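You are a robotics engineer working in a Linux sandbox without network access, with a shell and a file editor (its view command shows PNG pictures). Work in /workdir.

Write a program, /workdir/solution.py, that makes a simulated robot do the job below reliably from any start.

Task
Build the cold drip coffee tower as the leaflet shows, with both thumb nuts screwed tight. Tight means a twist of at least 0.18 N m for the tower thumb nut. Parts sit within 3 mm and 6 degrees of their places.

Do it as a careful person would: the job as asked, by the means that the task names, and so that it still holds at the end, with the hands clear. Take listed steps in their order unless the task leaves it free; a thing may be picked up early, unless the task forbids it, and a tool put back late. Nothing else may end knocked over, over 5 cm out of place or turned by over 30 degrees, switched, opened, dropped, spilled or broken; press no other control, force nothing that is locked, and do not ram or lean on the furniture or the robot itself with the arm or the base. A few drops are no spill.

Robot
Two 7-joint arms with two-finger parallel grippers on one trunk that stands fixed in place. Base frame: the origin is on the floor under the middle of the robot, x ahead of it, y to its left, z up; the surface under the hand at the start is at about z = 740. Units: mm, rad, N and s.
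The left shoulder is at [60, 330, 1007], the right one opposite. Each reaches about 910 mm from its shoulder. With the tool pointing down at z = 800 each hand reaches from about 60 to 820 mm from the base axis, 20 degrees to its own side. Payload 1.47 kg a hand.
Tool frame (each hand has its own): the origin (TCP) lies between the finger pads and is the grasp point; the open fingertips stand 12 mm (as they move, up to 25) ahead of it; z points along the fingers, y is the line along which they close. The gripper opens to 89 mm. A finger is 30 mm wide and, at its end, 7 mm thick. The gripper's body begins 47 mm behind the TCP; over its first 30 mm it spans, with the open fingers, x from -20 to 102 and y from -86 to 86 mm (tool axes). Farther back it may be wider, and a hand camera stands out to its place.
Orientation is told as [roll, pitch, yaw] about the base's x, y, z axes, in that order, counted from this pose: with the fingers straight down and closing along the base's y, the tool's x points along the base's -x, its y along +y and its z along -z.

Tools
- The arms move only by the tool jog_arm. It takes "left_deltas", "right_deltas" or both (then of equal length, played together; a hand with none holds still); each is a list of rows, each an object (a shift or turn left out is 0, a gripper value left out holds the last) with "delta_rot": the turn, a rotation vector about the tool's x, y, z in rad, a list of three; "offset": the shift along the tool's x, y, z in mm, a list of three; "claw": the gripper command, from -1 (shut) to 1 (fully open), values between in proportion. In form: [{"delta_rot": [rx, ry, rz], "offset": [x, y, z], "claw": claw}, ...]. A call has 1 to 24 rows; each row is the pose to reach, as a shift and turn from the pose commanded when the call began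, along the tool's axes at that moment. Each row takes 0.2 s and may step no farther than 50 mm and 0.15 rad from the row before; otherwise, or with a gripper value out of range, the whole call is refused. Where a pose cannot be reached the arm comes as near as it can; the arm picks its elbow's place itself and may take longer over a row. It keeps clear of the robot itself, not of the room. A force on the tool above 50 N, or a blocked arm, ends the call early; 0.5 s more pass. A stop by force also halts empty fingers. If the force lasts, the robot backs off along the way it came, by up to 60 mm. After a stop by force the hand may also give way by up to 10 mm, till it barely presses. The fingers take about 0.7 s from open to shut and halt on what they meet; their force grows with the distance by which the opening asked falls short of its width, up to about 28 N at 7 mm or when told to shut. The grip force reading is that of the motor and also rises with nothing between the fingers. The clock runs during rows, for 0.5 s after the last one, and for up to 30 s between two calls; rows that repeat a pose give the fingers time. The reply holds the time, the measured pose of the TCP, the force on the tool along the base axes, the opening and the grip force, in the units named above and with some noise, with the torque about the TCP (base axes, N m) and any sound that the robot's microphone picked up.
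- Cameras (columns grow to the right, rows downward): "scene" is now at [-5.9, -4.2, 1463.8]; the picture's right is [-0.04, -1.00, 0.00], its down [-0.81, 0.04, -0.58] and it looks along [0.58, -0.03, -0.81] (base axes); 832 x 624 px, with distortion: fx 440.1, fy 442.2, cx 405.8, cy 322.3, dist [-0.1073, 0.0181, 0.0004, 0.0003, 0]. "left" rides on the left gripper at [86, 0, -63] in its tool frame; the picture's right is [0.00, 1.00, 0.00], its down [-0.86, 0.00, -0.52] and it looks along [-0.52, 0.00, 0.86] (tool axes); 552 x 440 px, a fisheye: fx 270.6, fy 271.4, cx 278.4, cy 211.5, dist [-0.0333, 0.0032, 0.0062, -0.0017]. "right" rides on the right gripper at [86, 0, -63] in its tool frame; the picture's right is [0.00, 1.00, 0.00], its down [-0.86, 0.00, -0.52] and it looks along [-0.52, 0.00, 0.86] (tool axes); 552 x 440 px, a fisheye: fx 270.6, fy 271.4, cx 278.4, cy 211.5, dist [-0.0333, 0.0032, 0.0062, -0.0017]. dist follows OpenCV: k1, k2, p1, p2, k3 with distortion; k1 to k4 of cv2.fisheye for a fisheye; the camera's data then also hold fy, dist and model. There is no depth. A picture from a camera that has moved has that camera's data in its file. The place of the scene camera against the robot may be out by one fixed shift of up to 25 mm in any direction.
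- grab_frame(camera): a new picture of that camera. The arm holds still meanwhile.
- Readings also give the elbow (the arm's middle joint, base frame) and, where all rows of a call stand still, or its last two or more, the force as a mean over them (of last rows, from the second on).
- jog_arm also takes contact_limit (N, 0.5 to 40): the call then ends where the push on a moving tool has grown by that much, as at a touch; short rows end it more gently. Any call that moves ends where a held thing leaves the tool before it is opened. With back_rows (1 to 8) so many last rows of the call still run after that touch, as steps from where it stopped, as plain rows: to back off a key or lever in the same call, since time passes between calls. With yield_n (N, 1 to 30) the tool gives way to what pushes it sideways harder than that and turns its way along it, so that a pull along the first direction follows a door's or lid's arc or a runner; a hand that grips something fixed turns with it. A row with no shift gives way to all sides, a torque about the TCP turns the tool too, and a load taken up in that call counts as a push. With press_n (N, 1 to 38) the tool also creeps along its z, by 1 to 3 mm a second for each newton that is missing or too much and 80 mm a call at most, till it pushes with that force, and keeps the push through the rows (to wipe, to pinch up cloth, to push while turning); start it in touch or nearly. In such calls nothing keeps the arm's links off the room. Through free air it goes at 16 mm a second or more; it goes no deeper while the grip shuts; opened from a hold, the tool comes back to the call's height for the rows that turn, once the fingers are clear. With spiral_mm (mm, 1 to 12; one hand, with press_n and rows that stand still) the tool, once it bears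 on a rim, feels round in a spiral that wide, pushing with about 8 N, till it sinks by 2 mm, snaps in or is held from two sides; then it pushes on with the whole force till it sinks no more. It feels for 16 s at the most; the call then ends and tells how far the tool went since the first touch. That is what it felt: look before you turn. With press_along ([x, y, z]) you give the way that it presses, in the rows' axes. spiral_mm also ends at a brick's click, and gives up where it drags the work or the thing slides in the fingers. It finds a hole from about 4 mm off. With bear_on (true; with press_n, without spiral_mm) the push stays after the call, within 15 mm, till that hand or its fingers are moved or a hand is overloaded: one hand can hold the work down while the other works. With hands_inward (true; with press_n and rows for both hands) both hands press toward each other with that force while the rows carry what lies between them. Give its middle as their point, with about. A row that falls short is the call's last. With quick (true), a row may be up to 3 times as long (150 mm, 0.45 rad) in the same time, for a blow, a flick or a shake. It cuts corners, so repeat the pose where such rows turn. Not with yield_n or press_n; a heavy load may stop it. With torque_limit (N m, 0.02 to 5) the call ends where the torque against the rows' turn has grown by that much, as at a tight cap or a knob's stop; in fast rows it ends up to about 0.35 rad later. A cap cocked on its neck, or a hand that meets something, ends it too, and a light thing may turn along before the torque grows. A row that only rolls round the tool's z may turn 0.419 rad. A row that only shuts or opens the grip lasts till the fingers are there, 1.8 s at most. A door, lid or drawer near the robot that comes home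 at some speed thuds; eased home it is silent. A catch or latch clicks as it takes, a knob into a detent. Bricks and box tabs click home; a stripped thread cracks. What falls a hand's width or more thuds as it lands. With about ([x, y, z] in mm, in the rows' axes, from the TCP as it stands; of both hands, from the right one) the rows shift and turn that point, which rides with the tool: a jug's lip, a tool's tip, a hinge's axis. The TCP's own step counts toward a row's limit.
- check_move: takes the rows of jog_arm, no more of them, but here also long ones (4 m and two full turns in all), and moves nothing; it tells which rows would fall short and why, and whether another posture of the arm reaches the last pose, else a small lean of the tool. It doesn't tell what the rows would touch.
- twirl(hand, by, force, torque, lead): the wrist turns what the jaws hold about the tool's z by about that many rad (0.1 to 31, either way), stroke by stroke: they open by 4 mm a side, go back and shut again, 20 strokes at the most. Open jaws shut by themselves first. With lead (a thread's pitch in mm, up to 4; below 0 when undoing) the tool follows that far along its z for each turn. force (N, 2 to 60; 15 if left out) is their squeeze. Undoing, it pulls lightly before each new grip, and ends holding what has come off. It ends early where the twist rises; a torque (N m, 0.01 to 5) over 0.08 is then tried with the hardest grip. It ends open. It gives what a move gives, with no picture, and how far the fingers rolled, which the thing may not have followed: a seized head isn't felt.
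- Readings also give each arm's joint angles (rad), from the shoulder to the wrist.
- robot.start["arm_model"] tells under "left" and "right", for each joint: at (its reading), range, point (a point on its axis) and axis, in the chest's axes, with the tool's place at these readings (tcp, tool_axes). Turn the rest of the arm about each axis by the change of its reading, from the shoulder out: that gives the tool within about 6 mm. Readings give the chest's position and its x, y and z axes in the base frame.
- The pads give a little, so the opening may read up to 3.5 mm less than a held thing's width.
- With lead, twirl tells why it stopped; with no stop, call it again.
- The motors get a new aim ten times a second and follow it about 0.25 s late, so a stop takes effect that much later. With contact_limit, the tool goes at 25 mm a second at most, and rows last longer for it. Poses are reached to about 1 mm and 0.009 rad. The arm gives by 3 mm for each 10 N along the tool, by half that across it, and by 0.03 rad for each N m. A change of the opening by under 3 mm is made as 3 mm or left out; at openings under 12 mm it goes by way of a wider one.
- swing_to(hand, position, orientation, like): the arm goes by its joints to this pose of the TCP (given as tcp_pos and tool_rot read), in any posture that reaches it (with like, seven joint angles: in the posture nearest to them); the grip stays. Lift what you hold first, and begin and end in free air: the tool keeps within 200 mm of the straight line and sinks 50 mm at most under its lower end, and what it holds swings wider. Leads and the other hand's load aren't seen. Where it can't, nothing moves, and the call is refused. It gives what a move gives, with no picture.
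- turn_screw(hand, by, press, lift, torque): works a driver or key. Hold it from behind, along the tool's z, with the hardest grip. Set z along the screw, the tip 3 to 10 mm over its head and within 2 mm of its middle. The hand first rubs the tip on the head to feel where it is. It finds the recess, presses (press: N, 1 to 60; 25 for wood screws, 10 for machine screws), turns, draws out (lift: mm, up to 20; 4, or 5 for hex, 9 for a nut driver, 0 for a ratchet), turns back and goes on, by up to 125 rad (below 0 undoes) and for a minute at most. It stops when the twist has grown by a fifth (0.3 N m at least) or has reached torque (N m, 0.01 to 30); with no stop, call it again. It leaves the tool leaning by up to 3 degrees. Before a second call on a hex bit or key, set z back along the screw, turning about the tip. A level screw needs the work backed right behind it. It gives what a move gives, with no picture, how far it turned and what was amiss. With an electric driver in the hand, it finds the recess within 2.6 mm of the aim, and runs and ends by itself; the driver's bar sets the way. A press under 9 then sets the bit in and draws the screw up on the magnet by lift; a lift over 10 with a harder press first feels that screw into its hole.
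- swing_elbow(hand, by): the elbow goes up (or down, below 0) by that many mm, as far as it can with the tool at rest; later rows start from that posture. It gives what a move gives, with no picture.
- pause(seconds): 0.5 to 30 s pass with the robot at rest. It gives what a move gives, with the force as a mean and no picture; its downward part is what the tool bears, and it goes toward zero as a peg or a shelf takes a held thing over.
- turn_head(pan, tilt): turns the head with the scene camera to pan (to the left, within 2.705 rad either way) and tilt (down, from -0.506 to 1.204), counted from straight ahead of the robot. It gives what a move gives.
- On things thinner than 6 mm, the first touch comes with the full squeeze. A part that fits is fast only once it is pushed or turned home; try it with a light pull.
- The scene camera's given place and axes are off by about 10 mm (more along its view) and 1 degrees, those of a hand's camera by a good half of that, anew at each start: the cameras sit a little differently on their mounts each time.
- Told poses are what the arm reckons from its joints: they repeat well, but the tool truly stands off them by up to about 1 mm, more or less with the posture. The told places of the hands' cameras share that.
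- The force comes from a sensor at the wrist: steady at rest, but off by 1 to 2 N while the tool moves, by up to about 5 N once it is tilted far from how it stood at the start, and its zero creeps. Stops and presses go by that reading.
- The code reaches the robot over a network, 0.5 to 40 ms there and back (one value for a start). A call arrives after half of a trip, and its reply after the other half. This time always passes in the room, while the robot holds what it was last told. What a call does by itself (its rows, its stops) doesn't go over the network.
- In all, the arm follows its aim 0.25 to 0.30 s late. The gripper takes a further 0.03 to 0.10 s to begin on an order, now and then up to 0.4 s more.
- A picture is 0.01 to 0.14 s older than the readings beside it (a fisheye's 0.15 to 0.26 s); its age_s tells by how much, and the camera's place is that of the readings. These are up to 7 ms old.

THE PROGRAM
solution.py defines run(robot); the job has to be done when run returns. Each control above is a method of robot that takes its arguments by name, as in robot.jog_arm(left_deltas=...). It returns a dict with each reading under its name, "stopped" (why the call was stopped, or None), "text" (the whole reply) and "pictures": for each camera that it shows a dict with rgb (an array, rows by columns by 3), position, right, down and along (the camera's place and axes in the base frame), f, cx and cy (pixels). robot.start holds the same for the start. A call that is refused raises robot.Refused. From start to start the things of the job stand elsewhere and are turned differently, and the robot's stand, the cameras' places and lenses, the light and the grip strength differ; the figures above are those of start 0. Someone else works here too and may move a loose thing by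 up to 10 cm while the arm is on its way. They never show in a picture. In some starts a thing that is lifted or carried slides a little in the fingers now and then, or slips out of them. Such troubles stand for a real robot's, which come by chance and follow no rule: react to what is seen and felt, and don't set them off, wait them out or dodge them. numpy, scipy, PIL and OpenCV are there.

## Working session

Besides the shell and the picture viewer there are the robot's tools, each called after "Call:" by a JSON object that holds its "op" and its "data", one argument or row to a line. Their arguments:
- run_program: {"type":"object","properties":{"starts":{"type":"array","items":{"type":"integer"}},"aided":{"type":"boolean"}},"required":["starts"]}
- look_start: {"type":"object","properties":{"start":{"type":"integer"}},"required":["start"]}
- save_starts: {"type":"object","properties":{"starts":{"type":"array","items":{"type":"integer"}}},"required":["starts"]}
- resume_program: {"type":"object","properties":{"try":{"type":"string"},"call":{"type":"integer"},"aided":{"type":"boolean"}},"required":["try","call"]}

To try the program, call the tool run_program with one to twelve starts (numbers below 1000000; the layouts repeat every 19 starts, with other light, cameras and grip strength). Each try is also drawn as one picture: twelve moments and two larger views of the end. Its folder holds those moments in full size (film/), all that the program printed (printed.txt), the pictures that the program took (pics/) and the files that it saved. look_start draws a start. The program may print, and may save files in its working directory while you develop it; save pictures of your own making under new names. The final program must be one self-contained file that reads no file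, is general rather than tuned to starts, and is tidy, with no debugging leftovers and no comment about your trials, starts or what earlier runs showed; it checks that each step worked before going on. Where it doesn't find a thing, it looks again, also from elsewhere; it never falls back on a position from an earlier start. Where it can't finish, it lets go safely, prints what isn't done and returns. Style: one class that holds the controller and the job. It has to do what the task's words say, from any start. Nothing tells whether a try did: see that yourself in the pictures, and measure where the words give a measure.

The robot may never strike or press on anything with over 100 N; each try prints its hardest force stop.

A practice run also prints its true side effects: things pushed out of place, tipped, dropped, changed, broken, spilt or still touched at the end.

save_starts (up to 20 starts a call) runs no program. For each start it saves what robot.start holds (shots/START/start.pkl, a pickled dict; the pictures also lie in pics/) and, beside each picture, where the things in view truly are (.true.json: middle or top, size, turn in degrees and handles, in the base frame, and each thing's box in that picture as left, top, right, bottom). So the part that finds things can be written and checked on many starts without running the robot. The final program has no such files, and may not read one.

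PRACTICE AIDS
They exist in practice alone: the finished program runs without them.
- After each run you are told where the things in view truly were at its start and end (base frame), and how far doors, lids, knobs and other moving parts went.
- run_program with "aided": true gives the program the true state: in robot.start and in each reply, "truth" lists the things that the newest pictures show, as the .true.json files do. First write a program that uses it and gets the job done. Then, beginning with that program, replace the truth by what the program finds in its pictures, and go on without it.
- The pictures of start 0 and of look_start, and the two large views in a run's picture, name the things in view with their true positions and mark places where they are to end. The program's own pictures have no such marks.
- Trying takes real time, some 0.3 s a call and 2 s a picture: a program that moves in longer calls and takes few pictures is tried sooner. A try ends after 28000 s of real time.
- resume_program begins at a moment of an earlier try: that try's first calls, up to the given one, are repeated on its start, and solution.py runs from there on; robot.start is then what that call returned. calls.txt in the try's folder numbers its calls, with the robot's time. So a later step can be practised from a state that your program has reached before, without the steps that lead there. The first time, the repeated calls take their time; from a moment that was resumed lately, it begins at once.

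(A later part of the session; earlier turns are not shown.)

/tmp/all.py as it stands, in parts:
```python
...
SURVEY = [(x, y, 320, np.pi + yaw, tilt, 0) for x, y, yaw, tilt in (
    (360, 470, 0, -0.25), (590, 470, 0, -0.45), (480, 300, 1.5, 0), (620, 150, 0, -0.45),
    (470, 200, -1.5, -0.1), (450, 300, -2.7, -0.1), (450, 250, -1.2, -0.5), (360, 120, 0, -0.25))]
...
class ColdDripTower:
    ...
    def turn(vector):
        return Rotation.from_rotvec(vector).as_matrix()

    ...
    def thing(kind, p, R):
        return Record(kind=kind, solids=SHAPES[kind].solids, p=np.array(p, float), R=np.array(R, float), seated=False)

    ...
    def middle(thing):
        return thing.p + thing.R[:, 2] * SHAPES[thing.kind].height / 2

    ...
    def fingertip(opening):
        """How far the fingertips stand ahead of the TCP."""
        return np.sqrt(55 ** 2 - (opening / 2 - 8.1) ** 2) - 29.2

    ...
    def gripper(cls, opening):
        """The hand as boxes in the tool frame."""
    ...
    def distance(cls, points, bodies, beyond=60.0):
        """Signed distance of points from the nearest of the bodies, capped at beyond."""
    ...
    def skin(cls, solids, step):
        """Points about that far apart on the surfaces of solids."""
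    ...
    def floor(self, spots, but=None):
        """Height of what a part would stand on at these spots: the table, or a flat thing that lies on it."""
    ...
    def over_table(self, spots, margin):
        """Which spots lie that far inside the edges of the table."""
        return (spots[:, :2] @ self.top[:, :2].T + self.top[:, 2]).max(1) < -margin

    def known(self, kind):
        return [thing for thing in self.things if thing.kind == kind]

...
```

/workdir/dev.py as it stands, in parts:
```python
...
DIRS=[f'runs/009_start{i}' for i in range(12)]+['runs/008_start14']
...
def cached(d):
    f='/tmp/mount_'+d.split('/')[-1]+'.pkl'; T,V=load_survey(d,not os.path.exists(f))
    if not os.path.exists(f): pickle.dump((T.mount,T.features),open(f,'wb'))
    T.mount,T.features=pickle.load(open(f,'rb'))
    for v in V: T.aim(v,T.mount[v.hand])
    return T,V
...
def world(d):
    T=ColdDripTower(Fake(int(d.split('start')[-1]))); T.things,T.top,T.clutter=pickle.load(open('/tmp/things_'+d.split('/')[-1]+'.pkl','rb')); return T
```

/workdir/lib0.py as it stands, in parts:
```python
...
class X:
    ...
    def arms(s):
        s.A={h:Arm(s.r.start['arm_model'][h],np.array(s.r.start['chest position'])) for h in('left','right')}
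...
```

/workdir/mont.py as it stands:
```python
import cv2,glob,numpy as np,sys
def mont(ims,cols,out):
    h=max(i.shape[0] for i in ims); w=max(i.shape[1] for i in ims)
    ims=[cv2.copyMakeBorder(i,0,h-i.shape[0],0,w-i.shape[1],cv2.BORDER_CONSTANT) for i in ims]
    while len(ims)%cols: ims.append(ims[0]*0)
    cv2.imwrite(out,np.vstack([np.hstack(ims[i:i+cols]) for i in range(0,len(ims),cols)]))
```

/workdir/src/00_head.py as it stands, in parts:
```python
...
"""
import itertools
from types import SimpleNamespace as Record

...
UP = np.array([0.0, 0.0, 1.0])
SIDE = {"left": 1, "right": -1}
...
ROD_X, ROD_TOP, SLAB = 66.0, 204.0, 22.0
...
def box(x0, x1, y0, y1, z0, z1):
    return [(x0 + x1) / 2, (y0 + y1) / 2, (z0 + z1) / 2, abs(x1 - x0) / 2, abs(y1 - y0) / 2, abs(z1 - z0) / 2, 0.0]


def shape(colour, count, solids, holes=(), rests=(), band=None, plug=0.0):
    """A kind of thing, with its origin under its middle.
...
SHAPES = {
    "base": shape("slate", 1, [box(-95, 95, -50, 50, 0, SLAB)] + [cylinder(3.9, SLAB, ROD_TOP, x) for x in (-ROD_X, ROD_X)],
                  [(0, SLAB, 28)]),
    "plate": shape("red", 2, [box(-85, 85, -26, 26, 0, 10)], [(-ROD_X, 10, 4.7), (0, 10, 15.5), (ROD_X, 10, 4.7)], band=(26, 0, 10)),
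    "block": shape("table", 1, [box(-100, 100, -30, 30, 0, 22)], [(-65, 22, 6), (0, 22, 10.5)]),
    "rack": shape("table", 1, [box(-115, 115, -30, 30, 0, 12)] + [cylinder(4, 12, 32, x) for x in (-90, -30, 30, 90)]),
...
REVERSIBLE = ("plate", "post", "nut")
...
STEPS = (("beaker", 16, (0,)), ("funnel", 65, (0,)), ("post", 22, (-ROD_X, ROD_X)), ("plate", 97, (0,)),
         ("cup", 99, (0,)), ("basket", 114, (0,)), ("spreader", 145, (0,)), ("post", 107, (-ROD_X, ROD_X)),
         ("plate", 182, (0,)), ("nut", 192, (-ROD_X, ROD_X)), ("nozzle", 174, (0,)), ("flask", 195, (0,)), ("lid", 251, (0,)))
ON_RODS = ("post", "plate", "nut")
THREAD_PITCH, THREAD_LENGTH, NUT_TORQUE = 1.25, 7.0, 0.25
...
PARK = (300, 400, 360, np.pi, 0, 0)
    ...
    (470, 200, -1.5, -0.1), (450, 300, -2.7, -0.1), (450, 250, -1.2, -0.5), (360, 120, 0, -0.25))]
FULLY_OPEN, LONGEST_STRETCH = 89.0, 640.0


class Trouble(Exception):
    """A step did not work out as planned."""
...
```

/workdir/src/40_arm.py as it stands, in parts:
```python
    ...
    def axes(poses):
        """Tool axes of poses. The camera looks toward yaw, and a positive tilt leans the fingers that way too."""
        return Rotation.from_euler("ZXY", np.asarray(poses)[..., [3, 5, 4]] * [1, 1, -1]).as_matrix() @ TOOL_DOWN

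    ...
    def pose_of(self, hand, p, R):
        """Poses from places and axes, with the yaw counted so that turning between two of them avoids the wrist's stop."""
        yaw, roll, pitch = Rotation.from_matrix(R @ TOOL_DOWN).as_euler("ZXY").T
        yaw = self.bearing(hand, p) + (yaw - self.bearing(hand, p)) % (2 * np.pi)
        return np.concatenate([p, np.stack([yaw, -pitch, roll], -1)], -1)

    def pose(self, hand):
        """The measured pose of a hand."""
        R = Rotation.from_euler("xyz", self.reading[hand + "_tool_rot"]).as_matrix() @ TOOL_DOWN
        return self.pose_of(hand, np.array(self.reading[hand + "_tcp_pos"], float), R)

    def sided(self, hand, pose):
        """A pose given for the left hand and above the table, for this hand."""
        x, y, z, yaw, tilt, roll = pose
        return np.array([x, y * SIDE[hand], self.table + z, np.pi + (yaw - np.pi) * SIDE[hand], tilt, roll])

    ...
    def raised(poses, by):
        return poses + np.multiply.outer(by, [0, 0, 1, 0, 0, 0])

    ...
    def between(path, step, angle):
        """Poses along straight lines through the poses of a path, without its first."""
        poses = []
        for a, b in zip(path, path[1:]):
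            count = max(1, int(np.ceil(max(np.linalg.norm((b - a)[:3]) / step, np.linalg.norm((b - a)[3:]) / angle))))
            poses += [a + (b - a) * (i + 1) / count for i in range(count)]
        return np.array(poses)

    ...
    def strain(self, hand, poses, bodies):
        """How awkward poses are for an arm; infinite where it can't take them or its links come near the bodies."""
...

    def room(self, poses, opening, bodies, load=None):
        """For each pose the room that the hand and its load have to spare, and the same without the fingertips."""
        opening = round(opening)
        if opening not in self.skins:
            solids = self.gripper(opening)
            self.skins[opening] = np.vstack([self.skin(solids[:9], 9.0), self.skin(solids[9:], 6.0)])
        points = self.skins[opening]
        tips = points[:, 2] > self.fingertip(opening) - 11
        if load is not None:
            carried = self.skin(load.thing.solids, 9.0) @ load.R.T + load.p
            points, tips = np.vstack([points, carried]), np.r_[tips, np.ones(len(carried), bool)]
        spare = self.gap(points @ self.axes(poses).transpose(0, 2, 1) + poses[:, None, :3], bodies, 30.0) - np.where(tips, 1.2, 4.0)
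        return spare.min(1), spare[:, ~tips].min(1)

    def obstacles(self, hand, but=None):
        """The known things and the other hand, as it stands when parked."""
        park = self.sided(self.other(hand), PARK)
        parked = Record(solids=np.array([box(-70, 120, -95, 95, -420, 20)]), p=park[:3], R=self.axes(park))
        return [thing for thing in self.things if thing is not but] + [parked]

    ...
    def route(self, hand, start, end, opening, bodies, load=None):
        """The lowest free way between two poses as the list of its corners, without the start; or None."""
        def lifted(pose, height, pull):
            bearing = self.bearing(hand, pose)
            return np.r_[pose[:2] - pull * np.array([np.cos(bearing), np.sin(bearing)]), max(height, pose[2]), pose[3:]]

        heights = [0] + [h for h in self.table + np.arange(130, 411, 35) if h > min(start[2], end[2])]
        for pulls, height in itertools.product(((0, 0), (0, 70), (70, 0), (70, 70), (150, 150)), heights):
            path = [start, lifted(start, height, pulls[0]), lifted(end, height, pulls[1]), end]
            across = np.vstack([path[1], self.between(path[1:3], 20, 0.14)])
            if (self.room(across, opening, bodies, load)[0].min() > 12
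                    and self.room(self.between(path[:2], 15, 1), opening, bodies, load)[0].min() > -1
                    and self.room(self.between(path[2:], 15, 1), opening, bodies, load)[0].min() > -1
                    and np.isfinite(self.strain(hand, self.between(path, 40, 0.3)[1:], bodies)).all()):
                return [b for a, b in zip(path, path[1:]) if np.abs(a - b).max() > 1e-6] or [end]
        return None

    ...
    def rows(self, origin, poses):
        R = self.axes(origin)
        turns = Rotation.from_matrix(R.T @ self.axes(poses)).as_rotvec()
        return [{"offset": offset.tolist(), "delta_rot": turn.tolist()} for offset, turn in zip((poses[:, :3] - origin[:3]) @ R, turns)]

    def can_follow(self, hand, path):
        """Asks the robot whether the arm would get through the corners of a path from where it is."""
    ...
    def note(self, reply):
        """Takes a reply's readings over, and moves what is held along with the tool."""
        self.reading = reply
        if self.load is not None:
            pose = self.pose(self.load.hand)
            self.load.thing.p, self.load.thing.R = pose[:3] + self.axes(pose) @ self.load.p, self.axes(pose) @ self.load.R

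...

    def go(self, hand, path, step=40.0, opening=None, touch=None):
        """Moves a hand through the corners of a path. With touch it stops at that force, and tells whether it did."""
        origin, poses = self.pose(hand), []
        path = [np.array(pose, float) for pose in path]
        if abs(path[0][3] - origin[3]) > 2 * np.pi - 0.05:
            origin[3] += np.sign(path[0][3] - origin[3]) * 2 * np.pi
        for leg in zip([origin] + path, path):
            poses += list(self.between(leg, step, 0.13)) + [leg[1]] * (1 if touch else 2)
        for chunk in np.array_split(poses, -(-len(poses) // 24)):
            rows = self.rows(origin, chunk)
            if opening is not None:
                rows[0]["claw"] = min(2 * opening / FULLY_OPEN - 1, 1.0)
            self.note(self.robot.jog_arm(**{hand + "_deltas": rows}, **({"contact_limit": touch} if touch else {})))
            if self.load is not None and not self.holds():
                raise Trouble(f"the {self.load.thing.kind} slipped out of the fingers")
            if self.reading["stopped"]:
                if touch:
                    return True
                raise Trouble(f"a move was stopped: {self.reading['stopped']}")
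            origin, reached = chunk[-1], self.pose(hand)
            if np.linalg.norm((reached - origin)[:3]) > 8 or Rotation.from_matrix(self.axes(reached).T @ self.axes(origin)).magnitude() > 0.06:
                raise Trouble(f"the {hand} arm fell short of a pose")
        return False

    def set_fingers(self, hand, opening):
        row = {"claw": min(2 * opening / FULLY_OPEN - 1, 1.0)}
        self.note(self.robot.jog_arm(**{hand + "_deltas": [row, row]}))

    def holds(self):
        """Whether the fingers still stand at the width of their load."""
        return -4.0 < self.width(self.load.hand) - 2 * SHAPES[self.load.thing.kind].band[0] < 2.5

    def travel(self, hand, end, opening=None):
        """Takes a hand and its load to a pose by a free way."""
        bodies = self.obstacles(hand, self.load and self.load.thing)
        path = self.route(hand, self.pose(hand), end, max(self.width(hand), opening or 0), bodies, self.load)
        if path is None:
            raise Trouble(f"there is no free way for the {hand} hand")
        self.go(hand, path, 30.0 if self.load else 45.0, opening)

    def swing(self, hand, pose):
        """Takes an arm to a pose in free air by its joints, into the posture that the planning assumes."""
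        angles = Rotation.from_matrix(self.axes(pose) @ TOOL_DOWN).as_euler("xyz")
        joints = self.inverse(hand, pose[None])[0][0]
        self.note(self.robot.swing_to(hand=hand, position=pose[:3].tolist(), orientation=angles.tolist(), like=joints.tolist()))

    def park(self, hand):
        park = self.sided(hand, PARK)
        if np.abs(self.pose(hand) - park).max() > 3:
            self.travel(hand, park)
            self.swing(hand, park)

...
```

```bash
cd /workdir
python - <<'E'
import re
s=open('src/40_arm.py').read()
old=s[s.index("    def room(self"):s.index("    def obstacles(self")]
new='''    def room(self, poses, opening, bodies, load=None):
        """For each pose the room to spare around the fingertips and the load, the fingers, and the rest of the hand."""
        opening = round(opening)
        if opening not in self.skins:
            solids = self.gripper(opening)
            self.skins[opening] = np.vstack([self.skin(solids[:9], 9.0), self.skin(solids[9:], 6.0)])
        points = self.skins[opening]
        zone = np.digitize(self.fingertip(opening) - points[:, 2], [11, 48])
        if load is not None:
            carried = self.skin(load.thing.solids, 9.0) @ load.R.T + load.p
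            points, zone = np.vstack([points, carried]), np.r_[zone, np.zeros(len(carried))]
        gap = self.gap(points @ self.axes(poses).transpose(0, 2, 1) + poses[:, None, :3], bodies, 20.0)
        return np.stack([gap[:, zone == i].min(1) - margin for i, margin in enumerate((1.2, 3.0, 4.0))], 1)

'''
s=s.replace(old,new)
s=s.replace("opening, bodies, load)[0].min()","opening, bodies, load).min()")
old=s[s.index("    def go(self"):s.index("    def set_fingers(self")]
new='''    def go(self, hand, path, step=40.0, touch=None):
        """Moves a hand through the corners of a path. With touch it stops at that force, and tells whether it did."""
        origin, poses = self.pose(hand), []
        for leg in zip([origin] + path, path):
            leg = np.array(leg)
            leg[0, 3] += 2 * np.pi * np.trunc((leg[1, 3] - leg[0, 3]) / 6.1)
            poses += list(self.between(leg, step, 0.13)) + [leg[1]]
        for chunk in np.array_split(poses, -(-len(poses) // 24)):
            self.note(self.robot.jog_arm(**{hand + "_deltas": self.rows(origin, chunk)}, **({"contact_limit": touch} if touch else {})))
            if self.load is not None and not self.holds():
                raise Trouble(f"the {self.load.thing.kind} slipped out of the fingers")
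            if self.reading["stopped"]:
                if touch:
                    return True
                raise Trouble(f"a move was stopped: {self.reading['stopped']}")
            origin, reached = chunk[-1], self.pose(hand)
            if np.linalg.norm((reached - origin)[:3]) > 10 or Rotation.from_matrix(self.axes(reached).T @ self.axes(origin)).magnitude() > 0.08:
                raise Trouble(f"the {hand} arm fell short of a pose")
        return False

    def lift(self, hand, by, step=25.0, touch=None):
        return self.go(hand, [self.raised(self.pose(hand), by)], step, touch)

'''
s=s.replace(old,new)
old=s[s.index("    def travel(self"):s.index("    def swing(self")]
new='''    def way(self, hand, end):
        """The corners of a free way on which a hand can take its load to a pose."""
        path = self.route(hand, self.pose(hand), end, self.width(hand), self.obstacles(hand, self.load and self.load.thing), self.load)
        if path is None:
            raise Trouble(f"there is no free way for the {hand} hand")
        return path

'''
s=s.replace(old,new)
s=s.replace("            self.travel(hand, park)\n","            self.go(hand, self.way(hand, park))\n")
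open('src/40_arm.py','w').write(s)
s=open('src/00_head.py').read()
s=s.replace("import itertools\n","import heapq\nimport itertools\n")
s=s.replace("FULLY_OPEN, LONGEST_STRETCH = 89.0, 640.0\n","FULLY_OPEN, LONGEST_STRETCH = 89.0, 640.0\nHOVER, GAP, RELEASE = 70.0, 22.0, 10.0\n")
open('src/00_head.py','w').write(s)
E
cat > src/50_plan.py <<'E'
    # ------------------------------------------------------------------ planning

    def grasps(self, kind):
        """Ways to hold a part: its place and axes in the tool frame, and how much worse than the best that way is."""
        radius, z0, z1 = SHAPES[kind].band
        tip, grasps = self.fingertip(2 * radius), []
        shifts = (0,) if SHAPES[kind].solids[0, 6] else (0, 15, -15, 30, -30, 50, -50, 70, -70)
        for tilt in np.radians((0, 12, -12, 24, -24, 35, -35, 45, -45, 55, -55)):
            R = self.axes([0, 0, 0, 0, tilt, 0]).T
            for across in (10, 4, -3, -6) if tilt else (0,):
                lowest = z0 + 2.2 + (15 - across) * abs(np.sin(tilt))
                for height, shift in itertools.product({max(lowest, z1 - 20), max(lowest, z1 - 38)}, shifts):
                    touching = min(z1 - height, (15 + across) / (abs(np.sin(tilt)) + 1e-6))
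                    if touching > 2.5:
                        penalty = 4 * abs(tilt) + 0.5 * (tilt < 0) + 10 / touching + 0.03 * (abs(shift) + abs(across) + z1 - height)
                        p = np.array([across * np.sign(tilt), 0, tip]) - R @ [shift, 0, height]
                        grasps.append(Record(p=p, R=R, tilt=tilt, penalty=penalty))
        return sorted(grasps, key=lambda grasp: grasp.penalty)

    def spins(self, thing):
        """The turns about its own axis at which a thing can be taken."""
        if not thing.solids[0, 6]:
            return np.array([0, np.pi])
        if abs(thing.R[2, 2]) < 0.98:
            return np.add.outer([0, np.pi], [0, -0.1, 0.1, -0.25, 0.25, -0.45, 0.45]).ravel()
        return np.arange(0, 2 * np.pi, np.pi / 16)

    def holding(self, hand, grasp, thing, spins):
        """Poses of the tool that hold a thing with this grasp, at each of the spins."""
        R = thing.R @ self.turn(np.outer(spins, UP)) @ grasp.R.T
        return self.pose_of(hand, thing.p - R @ grasp.p, R)

    def rate(self, hand, poses, rise, checks):
        """What it costs to come down that far onto poses; infinite where the arm or the hand has no room.

        checks: pairs of an opening and the bodies that the hand has to clear with it.
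        """
        wrists = poses[:, :3] - 270 * self.axes(poses)[:, :, 2]
        fine = np.linalg.norm(wrists - self.arms[hand].points[1], axis=1) < LONGEST_STRETCH + 110
        cost, spare = np.zeros(len(poses)), np.full((len(poses), 3), np.inf)
        for i, (height, (opening, bodies)) in enumerate(itertools.product(np.arange(0, rise, 13.0), checks)):
            if fine.any():
                spare[fine] = np.minimum(spare[fine], self.room(self.raised(poses[fine], height), opening, bodies))
                fine &= spare.min(1) > 0
            if fine.any() and i == 0:
                cost[fine] = self.strain(hand, np.vstack([poses[fine], self.raised(poses[fine], rise)]), bodies).reshape(2, -1).max(0)
                fine &= np.isfinite(cost)
        return np.where(fine, cost + 0.12 * np.maximum(8 - spare, 0).sum(1), np.inf)

    def stances(self, part):
        """A part's pose, and the same turned end over end if it then fits as well."""
        stances = [self.thing(part.kind, part.p, part.R)]
        if part.kind in REVERSIBLE and part.R[2, 2] < 0.5:
            stances.append(self.thing(part.kind, 2 * self.middle(part) - part.p, part.R * [-1, 1, -1]))
        return stances

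    def plan(self, parts, seat, starts=None):
        """The best way to take one of the parts to a seat with one grasp, or None."""
        width, queue, order = 2 * SHAPES[seat.kind].band[0], [], itertools.count()
        rise = seat.entry - seat.p[2] + GAP

        def expand(hand, grasp):
            bodies = [body for body in self.obstacles(hand) if [body] != parts]
            places = self.holding(hand, grasp, seat, self.spins(seat))
            placing = self.rate(hand, places, rise, [(width, bodies), (width + RELEASE, bodies + [seat])])
            for part in parts if np.isfinite(placing).any() else ():
                bodies, spins = self.obstacles(hand, part), self.spins(part)
                for stance, (extra, opening) in itertools.product(self.stances(part), ((0, width + 18), (1, width + 9))):
                    picks = self.holding(hand, grasp, stance, spins)
                    picking = self.rate(hand, picks, HOVER, [(width, bodies), (opening, bodies + [part])])
                    cost = (picking + 0.3 * np.abs(picks[:, 5]))[:, None] + placing + 0.1 * np.abs(picks[:, 3, None] - places[:, 3])
                    for _ in range(3):
                        i, j = np.unravel_index(cost.argmin(), cost.shape)
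                        if np.isfinite(cost[i, j]):
                            heapq.heappush(queue, (grasp.penalty + extra + cost[i, j] - (part.p[2] > self.table + 5), next(order), Record(
                                hand=hand, grasp=grasp, part=part, stance=stance, spin=spins[i], opening=opening,
                                pick=picks[i], place=places[j], rise=rise)))
                        cost[(np.abs(picks[:, 3, None] - picks[i, 3]) < 0.5) & (np.abs(places[:, 3] - places[j, 3]) < 0.5)] = np.inf

        for grasp, hand in itertools.product(self.grasps(seat.kind), SIDE):
            if not (seat.kind == "nut" and seat.holder and grasp.tilt):
                heapq.heappush(queue, (grasp.penalty + 1.5, next(order), (hand, grasp)))
        tests = 0
        while queue and tests < 25:
            entry = heapq.heappop(queue)[2]
            if isinstance(entry, tuple):
                expand(*entry)
            elif self.workable(entry):
                return entry
            else:
                tests += 1
        return None

    def workable(self, plan):
        """Whether there are free ways to a plan's part and on to its seat, and the arm gets along them."""
        hand, hover = plan.hand, self.raised(plan.pick, HOVER)
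        load = Record(thing=plan.part, p=plan.grasp.p, R=plan.grasp.R)
        there = self.route(hand, self.pose(hand), hover, self.width(hand), self.obstacles(hand))
        on = there and self.route(hand, hover, self.raised(plan.place, plan.rise), 2 * SHAPES[plan.part.kind].band[0],
                                  self.obstacles(hand, plan.part), load)
        return bool(on) and self.can_follow(hand, there + [plan.pick, hover] + on + [plan.place])

    def seat(self, kind, foot, along):
        """A part's place in the tower, with the thing that takes it and the height at which it enters."""
        base = self.known("base")[0]
        stack = [thing for thing in self.things if thing.seated and thing.kind not in ("post", "nut")]
        holder = base if kind in ON_RODS else stack[-1]
        seat = self.thing(kind, holder.p + holder.R @ [along, 0, 0], base.R)
        seat.p[2] = self.table + foot + THREAD_LENGTH * (kind == "nut")
        seat.holder, seat.along = holder, along
        seat.entry = self.table + ROD_TOP if kind in ON_RODS else seat.p[2] + SHAPES[kind].plug
        return seat

    def free_spots(self, part, keep_off=()):
        """Places on the table at which a part can be set down, roomy ones near it and near the middle first."""
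        is_round = part.solids[0, 6]
        bodies = [thing for thing in self.things if thing is not part] + list(keep_off)
        tower = Record(solids=np.array([box(-120, 120, -75, 75, 0, 50)]), p=self.known("base")[0].p, R=self.known("base")[0].R)
        grid = np.array(list(itertools.product(range(280, 661, 20), range(-560, 561, 20), [0] if is_round else np.arange(6) * np.pi / 6)))
        reach = np.multiply.outer([0] if is_round else [-65, -30, 0, 30, 65], np.c_[np.cos(grid[:, 2]), np.sin(grid[:, 2])])
        points = np.pad(grid[:, :2] + reach, ((0, 0), (0, 0), (0, 1)), constant_values=self.table + 8)
        room = self.distance(points, bodies + [tower], 110.0).min(0) - SHAPES[part.kind].band[0]
        room = np.minimum(room, 2 * self.gap(points + 60 * UP, [], 60.0).min(0) - 50)
        room[~self.over_table(points.reshape(-1, 3), 60).reshape(points.shape[:2]).all(0)] = 0
        cost = 0.3 * np.linalg.norm(grid[:, :2] - [440, 0.4 * part.p[1]], axis=1) - 3 * np.minimum(room, 55)
        cost[room < 22] = np.inf
        for _ in range(12):
            x, y, yaw = best = grid[cost.argmin()]
            if np.isfinite(cost.min()):
                spot = self.thing(part.kind, [x, y, self.table], self.turn(UP * yaw))
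                spot.holder, spot.entry = None, self.table + HOVER - GAP
                yield spot
            cost[np.linalg.norm((grid - best) * [1, 1, 100], axis=1) < 70] = np.inf

    def riders(self, plate):
        """The loose things that stand on a plate."""
        return [thing for thing in self.things if thing is not plate and not thing.seated and self.lowest(thing) > self.table + 4
                and self.distance(self.skin(thing.solids, 6.0) @ thing.R.T + thing.p, [plate]).min() < 4]

E
cat > t20.py <<'E'
from dev import *
def ready(d):
    T=world(d); T.can_follow=lambda h,p:True
    park={h:T.sided(h,PARK) for h in SIDE}; T.pose=lambda h:park[h].copy(); T.width=lambda h:60
    T.things.sort(key=lambda t:t.kind!='base'); b=T.things[0]; b.seated=True; b.p[2]=740
    for t in T.things:
        f=T.floor(T.middle(t)[None],t)[0] if t.solids[0,6] else 740
        if abs(T.lowest(t)-f)<4: t.p[2]+=f-T.lowest(t)
    return T
if __name__=='__main__':
  for d in [DIRS[int(a)] for a in sys.argv[1:]] or DIRS:
    T=ready(d); out=[]; t00=time.time()
    for kind,foot,places in STEPS:
        for along in places:
            t0=time.time(); seat=T.seat(kind,foot,along); parts=[t for t in T.known(kind) if not t.seated]
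            p=T.plan(parts,seat); part=p.part if p else parts[0]
            out.append(f"{kind[:4]}:"+(f"{p.hand[0]}{np.degrees(p.grasp.tilt):.0f}" if p else 'NONE')+(f"({time.time()-t0:.0f}s)" if time.time()-t0>4 else ''))
            part.p,part.R,part.seated=seat.p,seat.R,True; part.p[2]=740+foot; T.things=[t for t in T.things if t is not part]+[part]
    print(d[9:],f'{time.time()-t00:.0f}s',' '.join(out),flush=True)
E
sed -i 's/bodies = \[body for body in self.obstacles(hand) if \[body\] != parts\]/bodies = self.obstacles(hand, parts[0] if len(parts) == 1 else None)/; s/def plan(self, parts, seat, starts=None)/def plan(self, parts, seat)/' src/50_plan.py
export OMP_NUM_THREADS=1; (python t20.py 0 1 2 3 4 5 > /tmp/a.txt 2>&1 &  python t20.py 6 7 8 9 10 11 12 > /tmp/b.txt 2>&1; wait); cat /tmp/a.txt /tmp/b.txt
```

```text
start0 29s beak:l0 funn:l0 post:l35(4s) post:l35(9s) plat:r0 cup:l0 bask:l0 spre:r0 post:r0 post:l0 plat:l0 nut:l0 nut:r0 nozz:r0 flas:r0 lid:r0
start1 35s beak:r12(5s) funn:l35 post:l35 post:r35(13s) plat:r0 cup:r0 bask:r0 spre:r0 post:r0 post:r0 plat:r0 nut:r0 nut:NONE nozz:r0 flas:r0 lid:r0
start2 54s beak:r24(8s) funn:r0 post:l35 post:r35(9s) plat:r0 cup:r0 bask:r0 spre:r0 post:r-12(12s) post:r-24(14s) plat:r0 nut:r0 nut:NONE nozz:r0 flas:r0 lid:r0
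start3 90s beak:l35(9s) funn:l35 post:l35(12s) post:l35(10s) plat:l35 cup:l-12(6s) bask:r-24 spre:r-24 post:l-12(20s) post:l-35(16s) plat:l24 nut:NONE nut:NONE nozz:l-24 flas:l-24 lid:r35
start4 65s beak:l0 funn:l0 post:l35(11s) post:l35(9s) plat:r0 cup:l0 bask:l0 spre:r0 post:l0 post:l35(32s) plat:l0 nut:l0 nut:r0 nozz:r0 flas:l0 lid:r0
start5 57s beak:l0 funn:l0 post:l35 post:l35(5s) plat:r12 cup:r-12(7s) bask:l12 spre:r12 post:l-12(9s) post:l35(8s) plat:l35(5s) nut:r0 nut:NONE nozz:l12(8s) flas:r-12 lid:r24
start6 55s beak:r24(5s) funn:l0 post:r35(11s) post:r35(11s) plat:r0 cup:r0 bask:r0 spre:r0 post:r0(4s) post:l-24(14s) plat:r0 nut:l0 nut:NONE nozz:r0 flas:r0 lid:r0
start7 29s beak:l0 funn:l0 post:l35(8s) post:l35 plat:l0 cup:l0 bask:l0 spre:r0 post:l0 post:l0 plat:l0 nut:r0 nut:l0 nozz:l0 flas:r0 lid:r0
start8 61s beak:l0 funn:l0 post:l35(12s) post:l35(9s) plat:l0 cup:l0 bask:l0 spre:r-12 post:l12(13s) post:l0 plat:l0 nut:l0 nut:NONE nozz:r-12(5s) flas:r35(6s) lid:l12
start9 32s beak:l0 funn:l0 post:r35(9s) post:r35(9s) plat:r0 cup:r0 bask:r0 spre:r0 post:r0 post:l0 plat:r0 nut:l0 nut:l0 nozz:l0 flas:r0 lid:r0
start10 30s beak:l0 funn:l0 post:l35 post:l35 plat:r0 cup:r0 bask:r0 spre:r0 post:l-24(13s) post:l0 plat:r0 nut:NONE nut:r0 nozz:r0 flas:r0 lid:r0
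start11 57s beak:l0 funn:l0 post:l35 post:l35(5s) plat:l0 cup:l0 bask:r0 spre:r0 post:r0 post:l45(35s) plat:r0 nut:l0 nut:NONE nozz:r0 flas:l0 lid:l0
start14 48s beak:l0 funn:l-12 post:l35(4s) post:l35(4s) plat:l0 cup:l0 bask:l0 spre:r0 post:l0 post:l0 plat:r0 nut:r0 nut:l0 nozz:r55(11s) flas:r35(14s) lid:l0
```

```bash
cd /workdir; export OMP_NUM_THREADS=1; python - <<'E'
from dev import *
T=world(DIRS[0])
for z in (770,840,994,1010,1060):
    r=np.arange(600,760,2.); P=np.c_[60+r*np.cos(-.4),330+r*np.sin(-.4),0*r+z,0*r+np.pi-.4,0*r,0*r]; T.clutter=None
    print(z,r[np.isfinite(T.strain('left',P,[]))].max())
T.things=[];T.top=None
for h in SIDE:
    a=T.sided(h,PARK)
    for p in SURVEY+[PARK]:
        b=T.sided(h,p); r=T.route(h,a,b,89,T.obstacles(h)); print(r and len(r),end=' '); a=b
print()
for d in DIRS:
    T,V=cached(d); f=T.features; m=(abs(f[:,2]-740)<25)&(abs(f[:,0]-520)<250)&(abs(f[:,1])<500); z=f[m,2]
    zs=np.arange(715,765,.25); c=[np.exp(-((z-a)/2)**2).sum() for a in zs]
    W=world(d); W.things.sort(key=lambda t:t.kind!='base')
    o=[W.lowest(t)-(W.floor(W.middle(t)[None],t)[0] if t.solids[0,6] else 740) for t in W.things]
    print(d[9:],m.sum(),zs[np.argmax(c)],round(max(c)),'things',np.round(np.median([a for a,t in zip(o,W.things) if t.p[1]>0]),1),np.round(np.median([a for a,t in zip(o,W.things) if t.p[1]<0]),1),np.round(np.abs(o).max(),1))
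E
```

```text
770 714.0
840 710.0
994 670.0
1010 664.0
1060 640.0
1 1 1 1 1 1 1 1 1 1 1 1 1 1 1 1 1 1 
start0 474 755.25 72 things -0.9 0.8 1.5
start1 397 755.5 78 things 0.1 0.0 0.9
start2 386 751.5 61 things -0.3 0.9 1.7
start3 466 750.5 79 things -0.1 0.5 1.2
start4 581 749.75 77 things -0.6 0.8 2.9
start5 322 750.25 48 things -0.2 0.5 1.1
start6 223 747.0 42 things -0.4 0.5 2.6
start7 687 752.0 104 things -0.6 0.3 1.2
start8 482 750.25 75 things -0.7 -0.2 1.5
start9 583 762.25 77 things -0.3 0.3 1.0
start10 450 751.25 77 things -0.3 0.1 1.0
start11 447 761.25 71 things -0.7 -0.3 1.5
start14 520 750.5 81 things -0.7 -1.7 2.3
```

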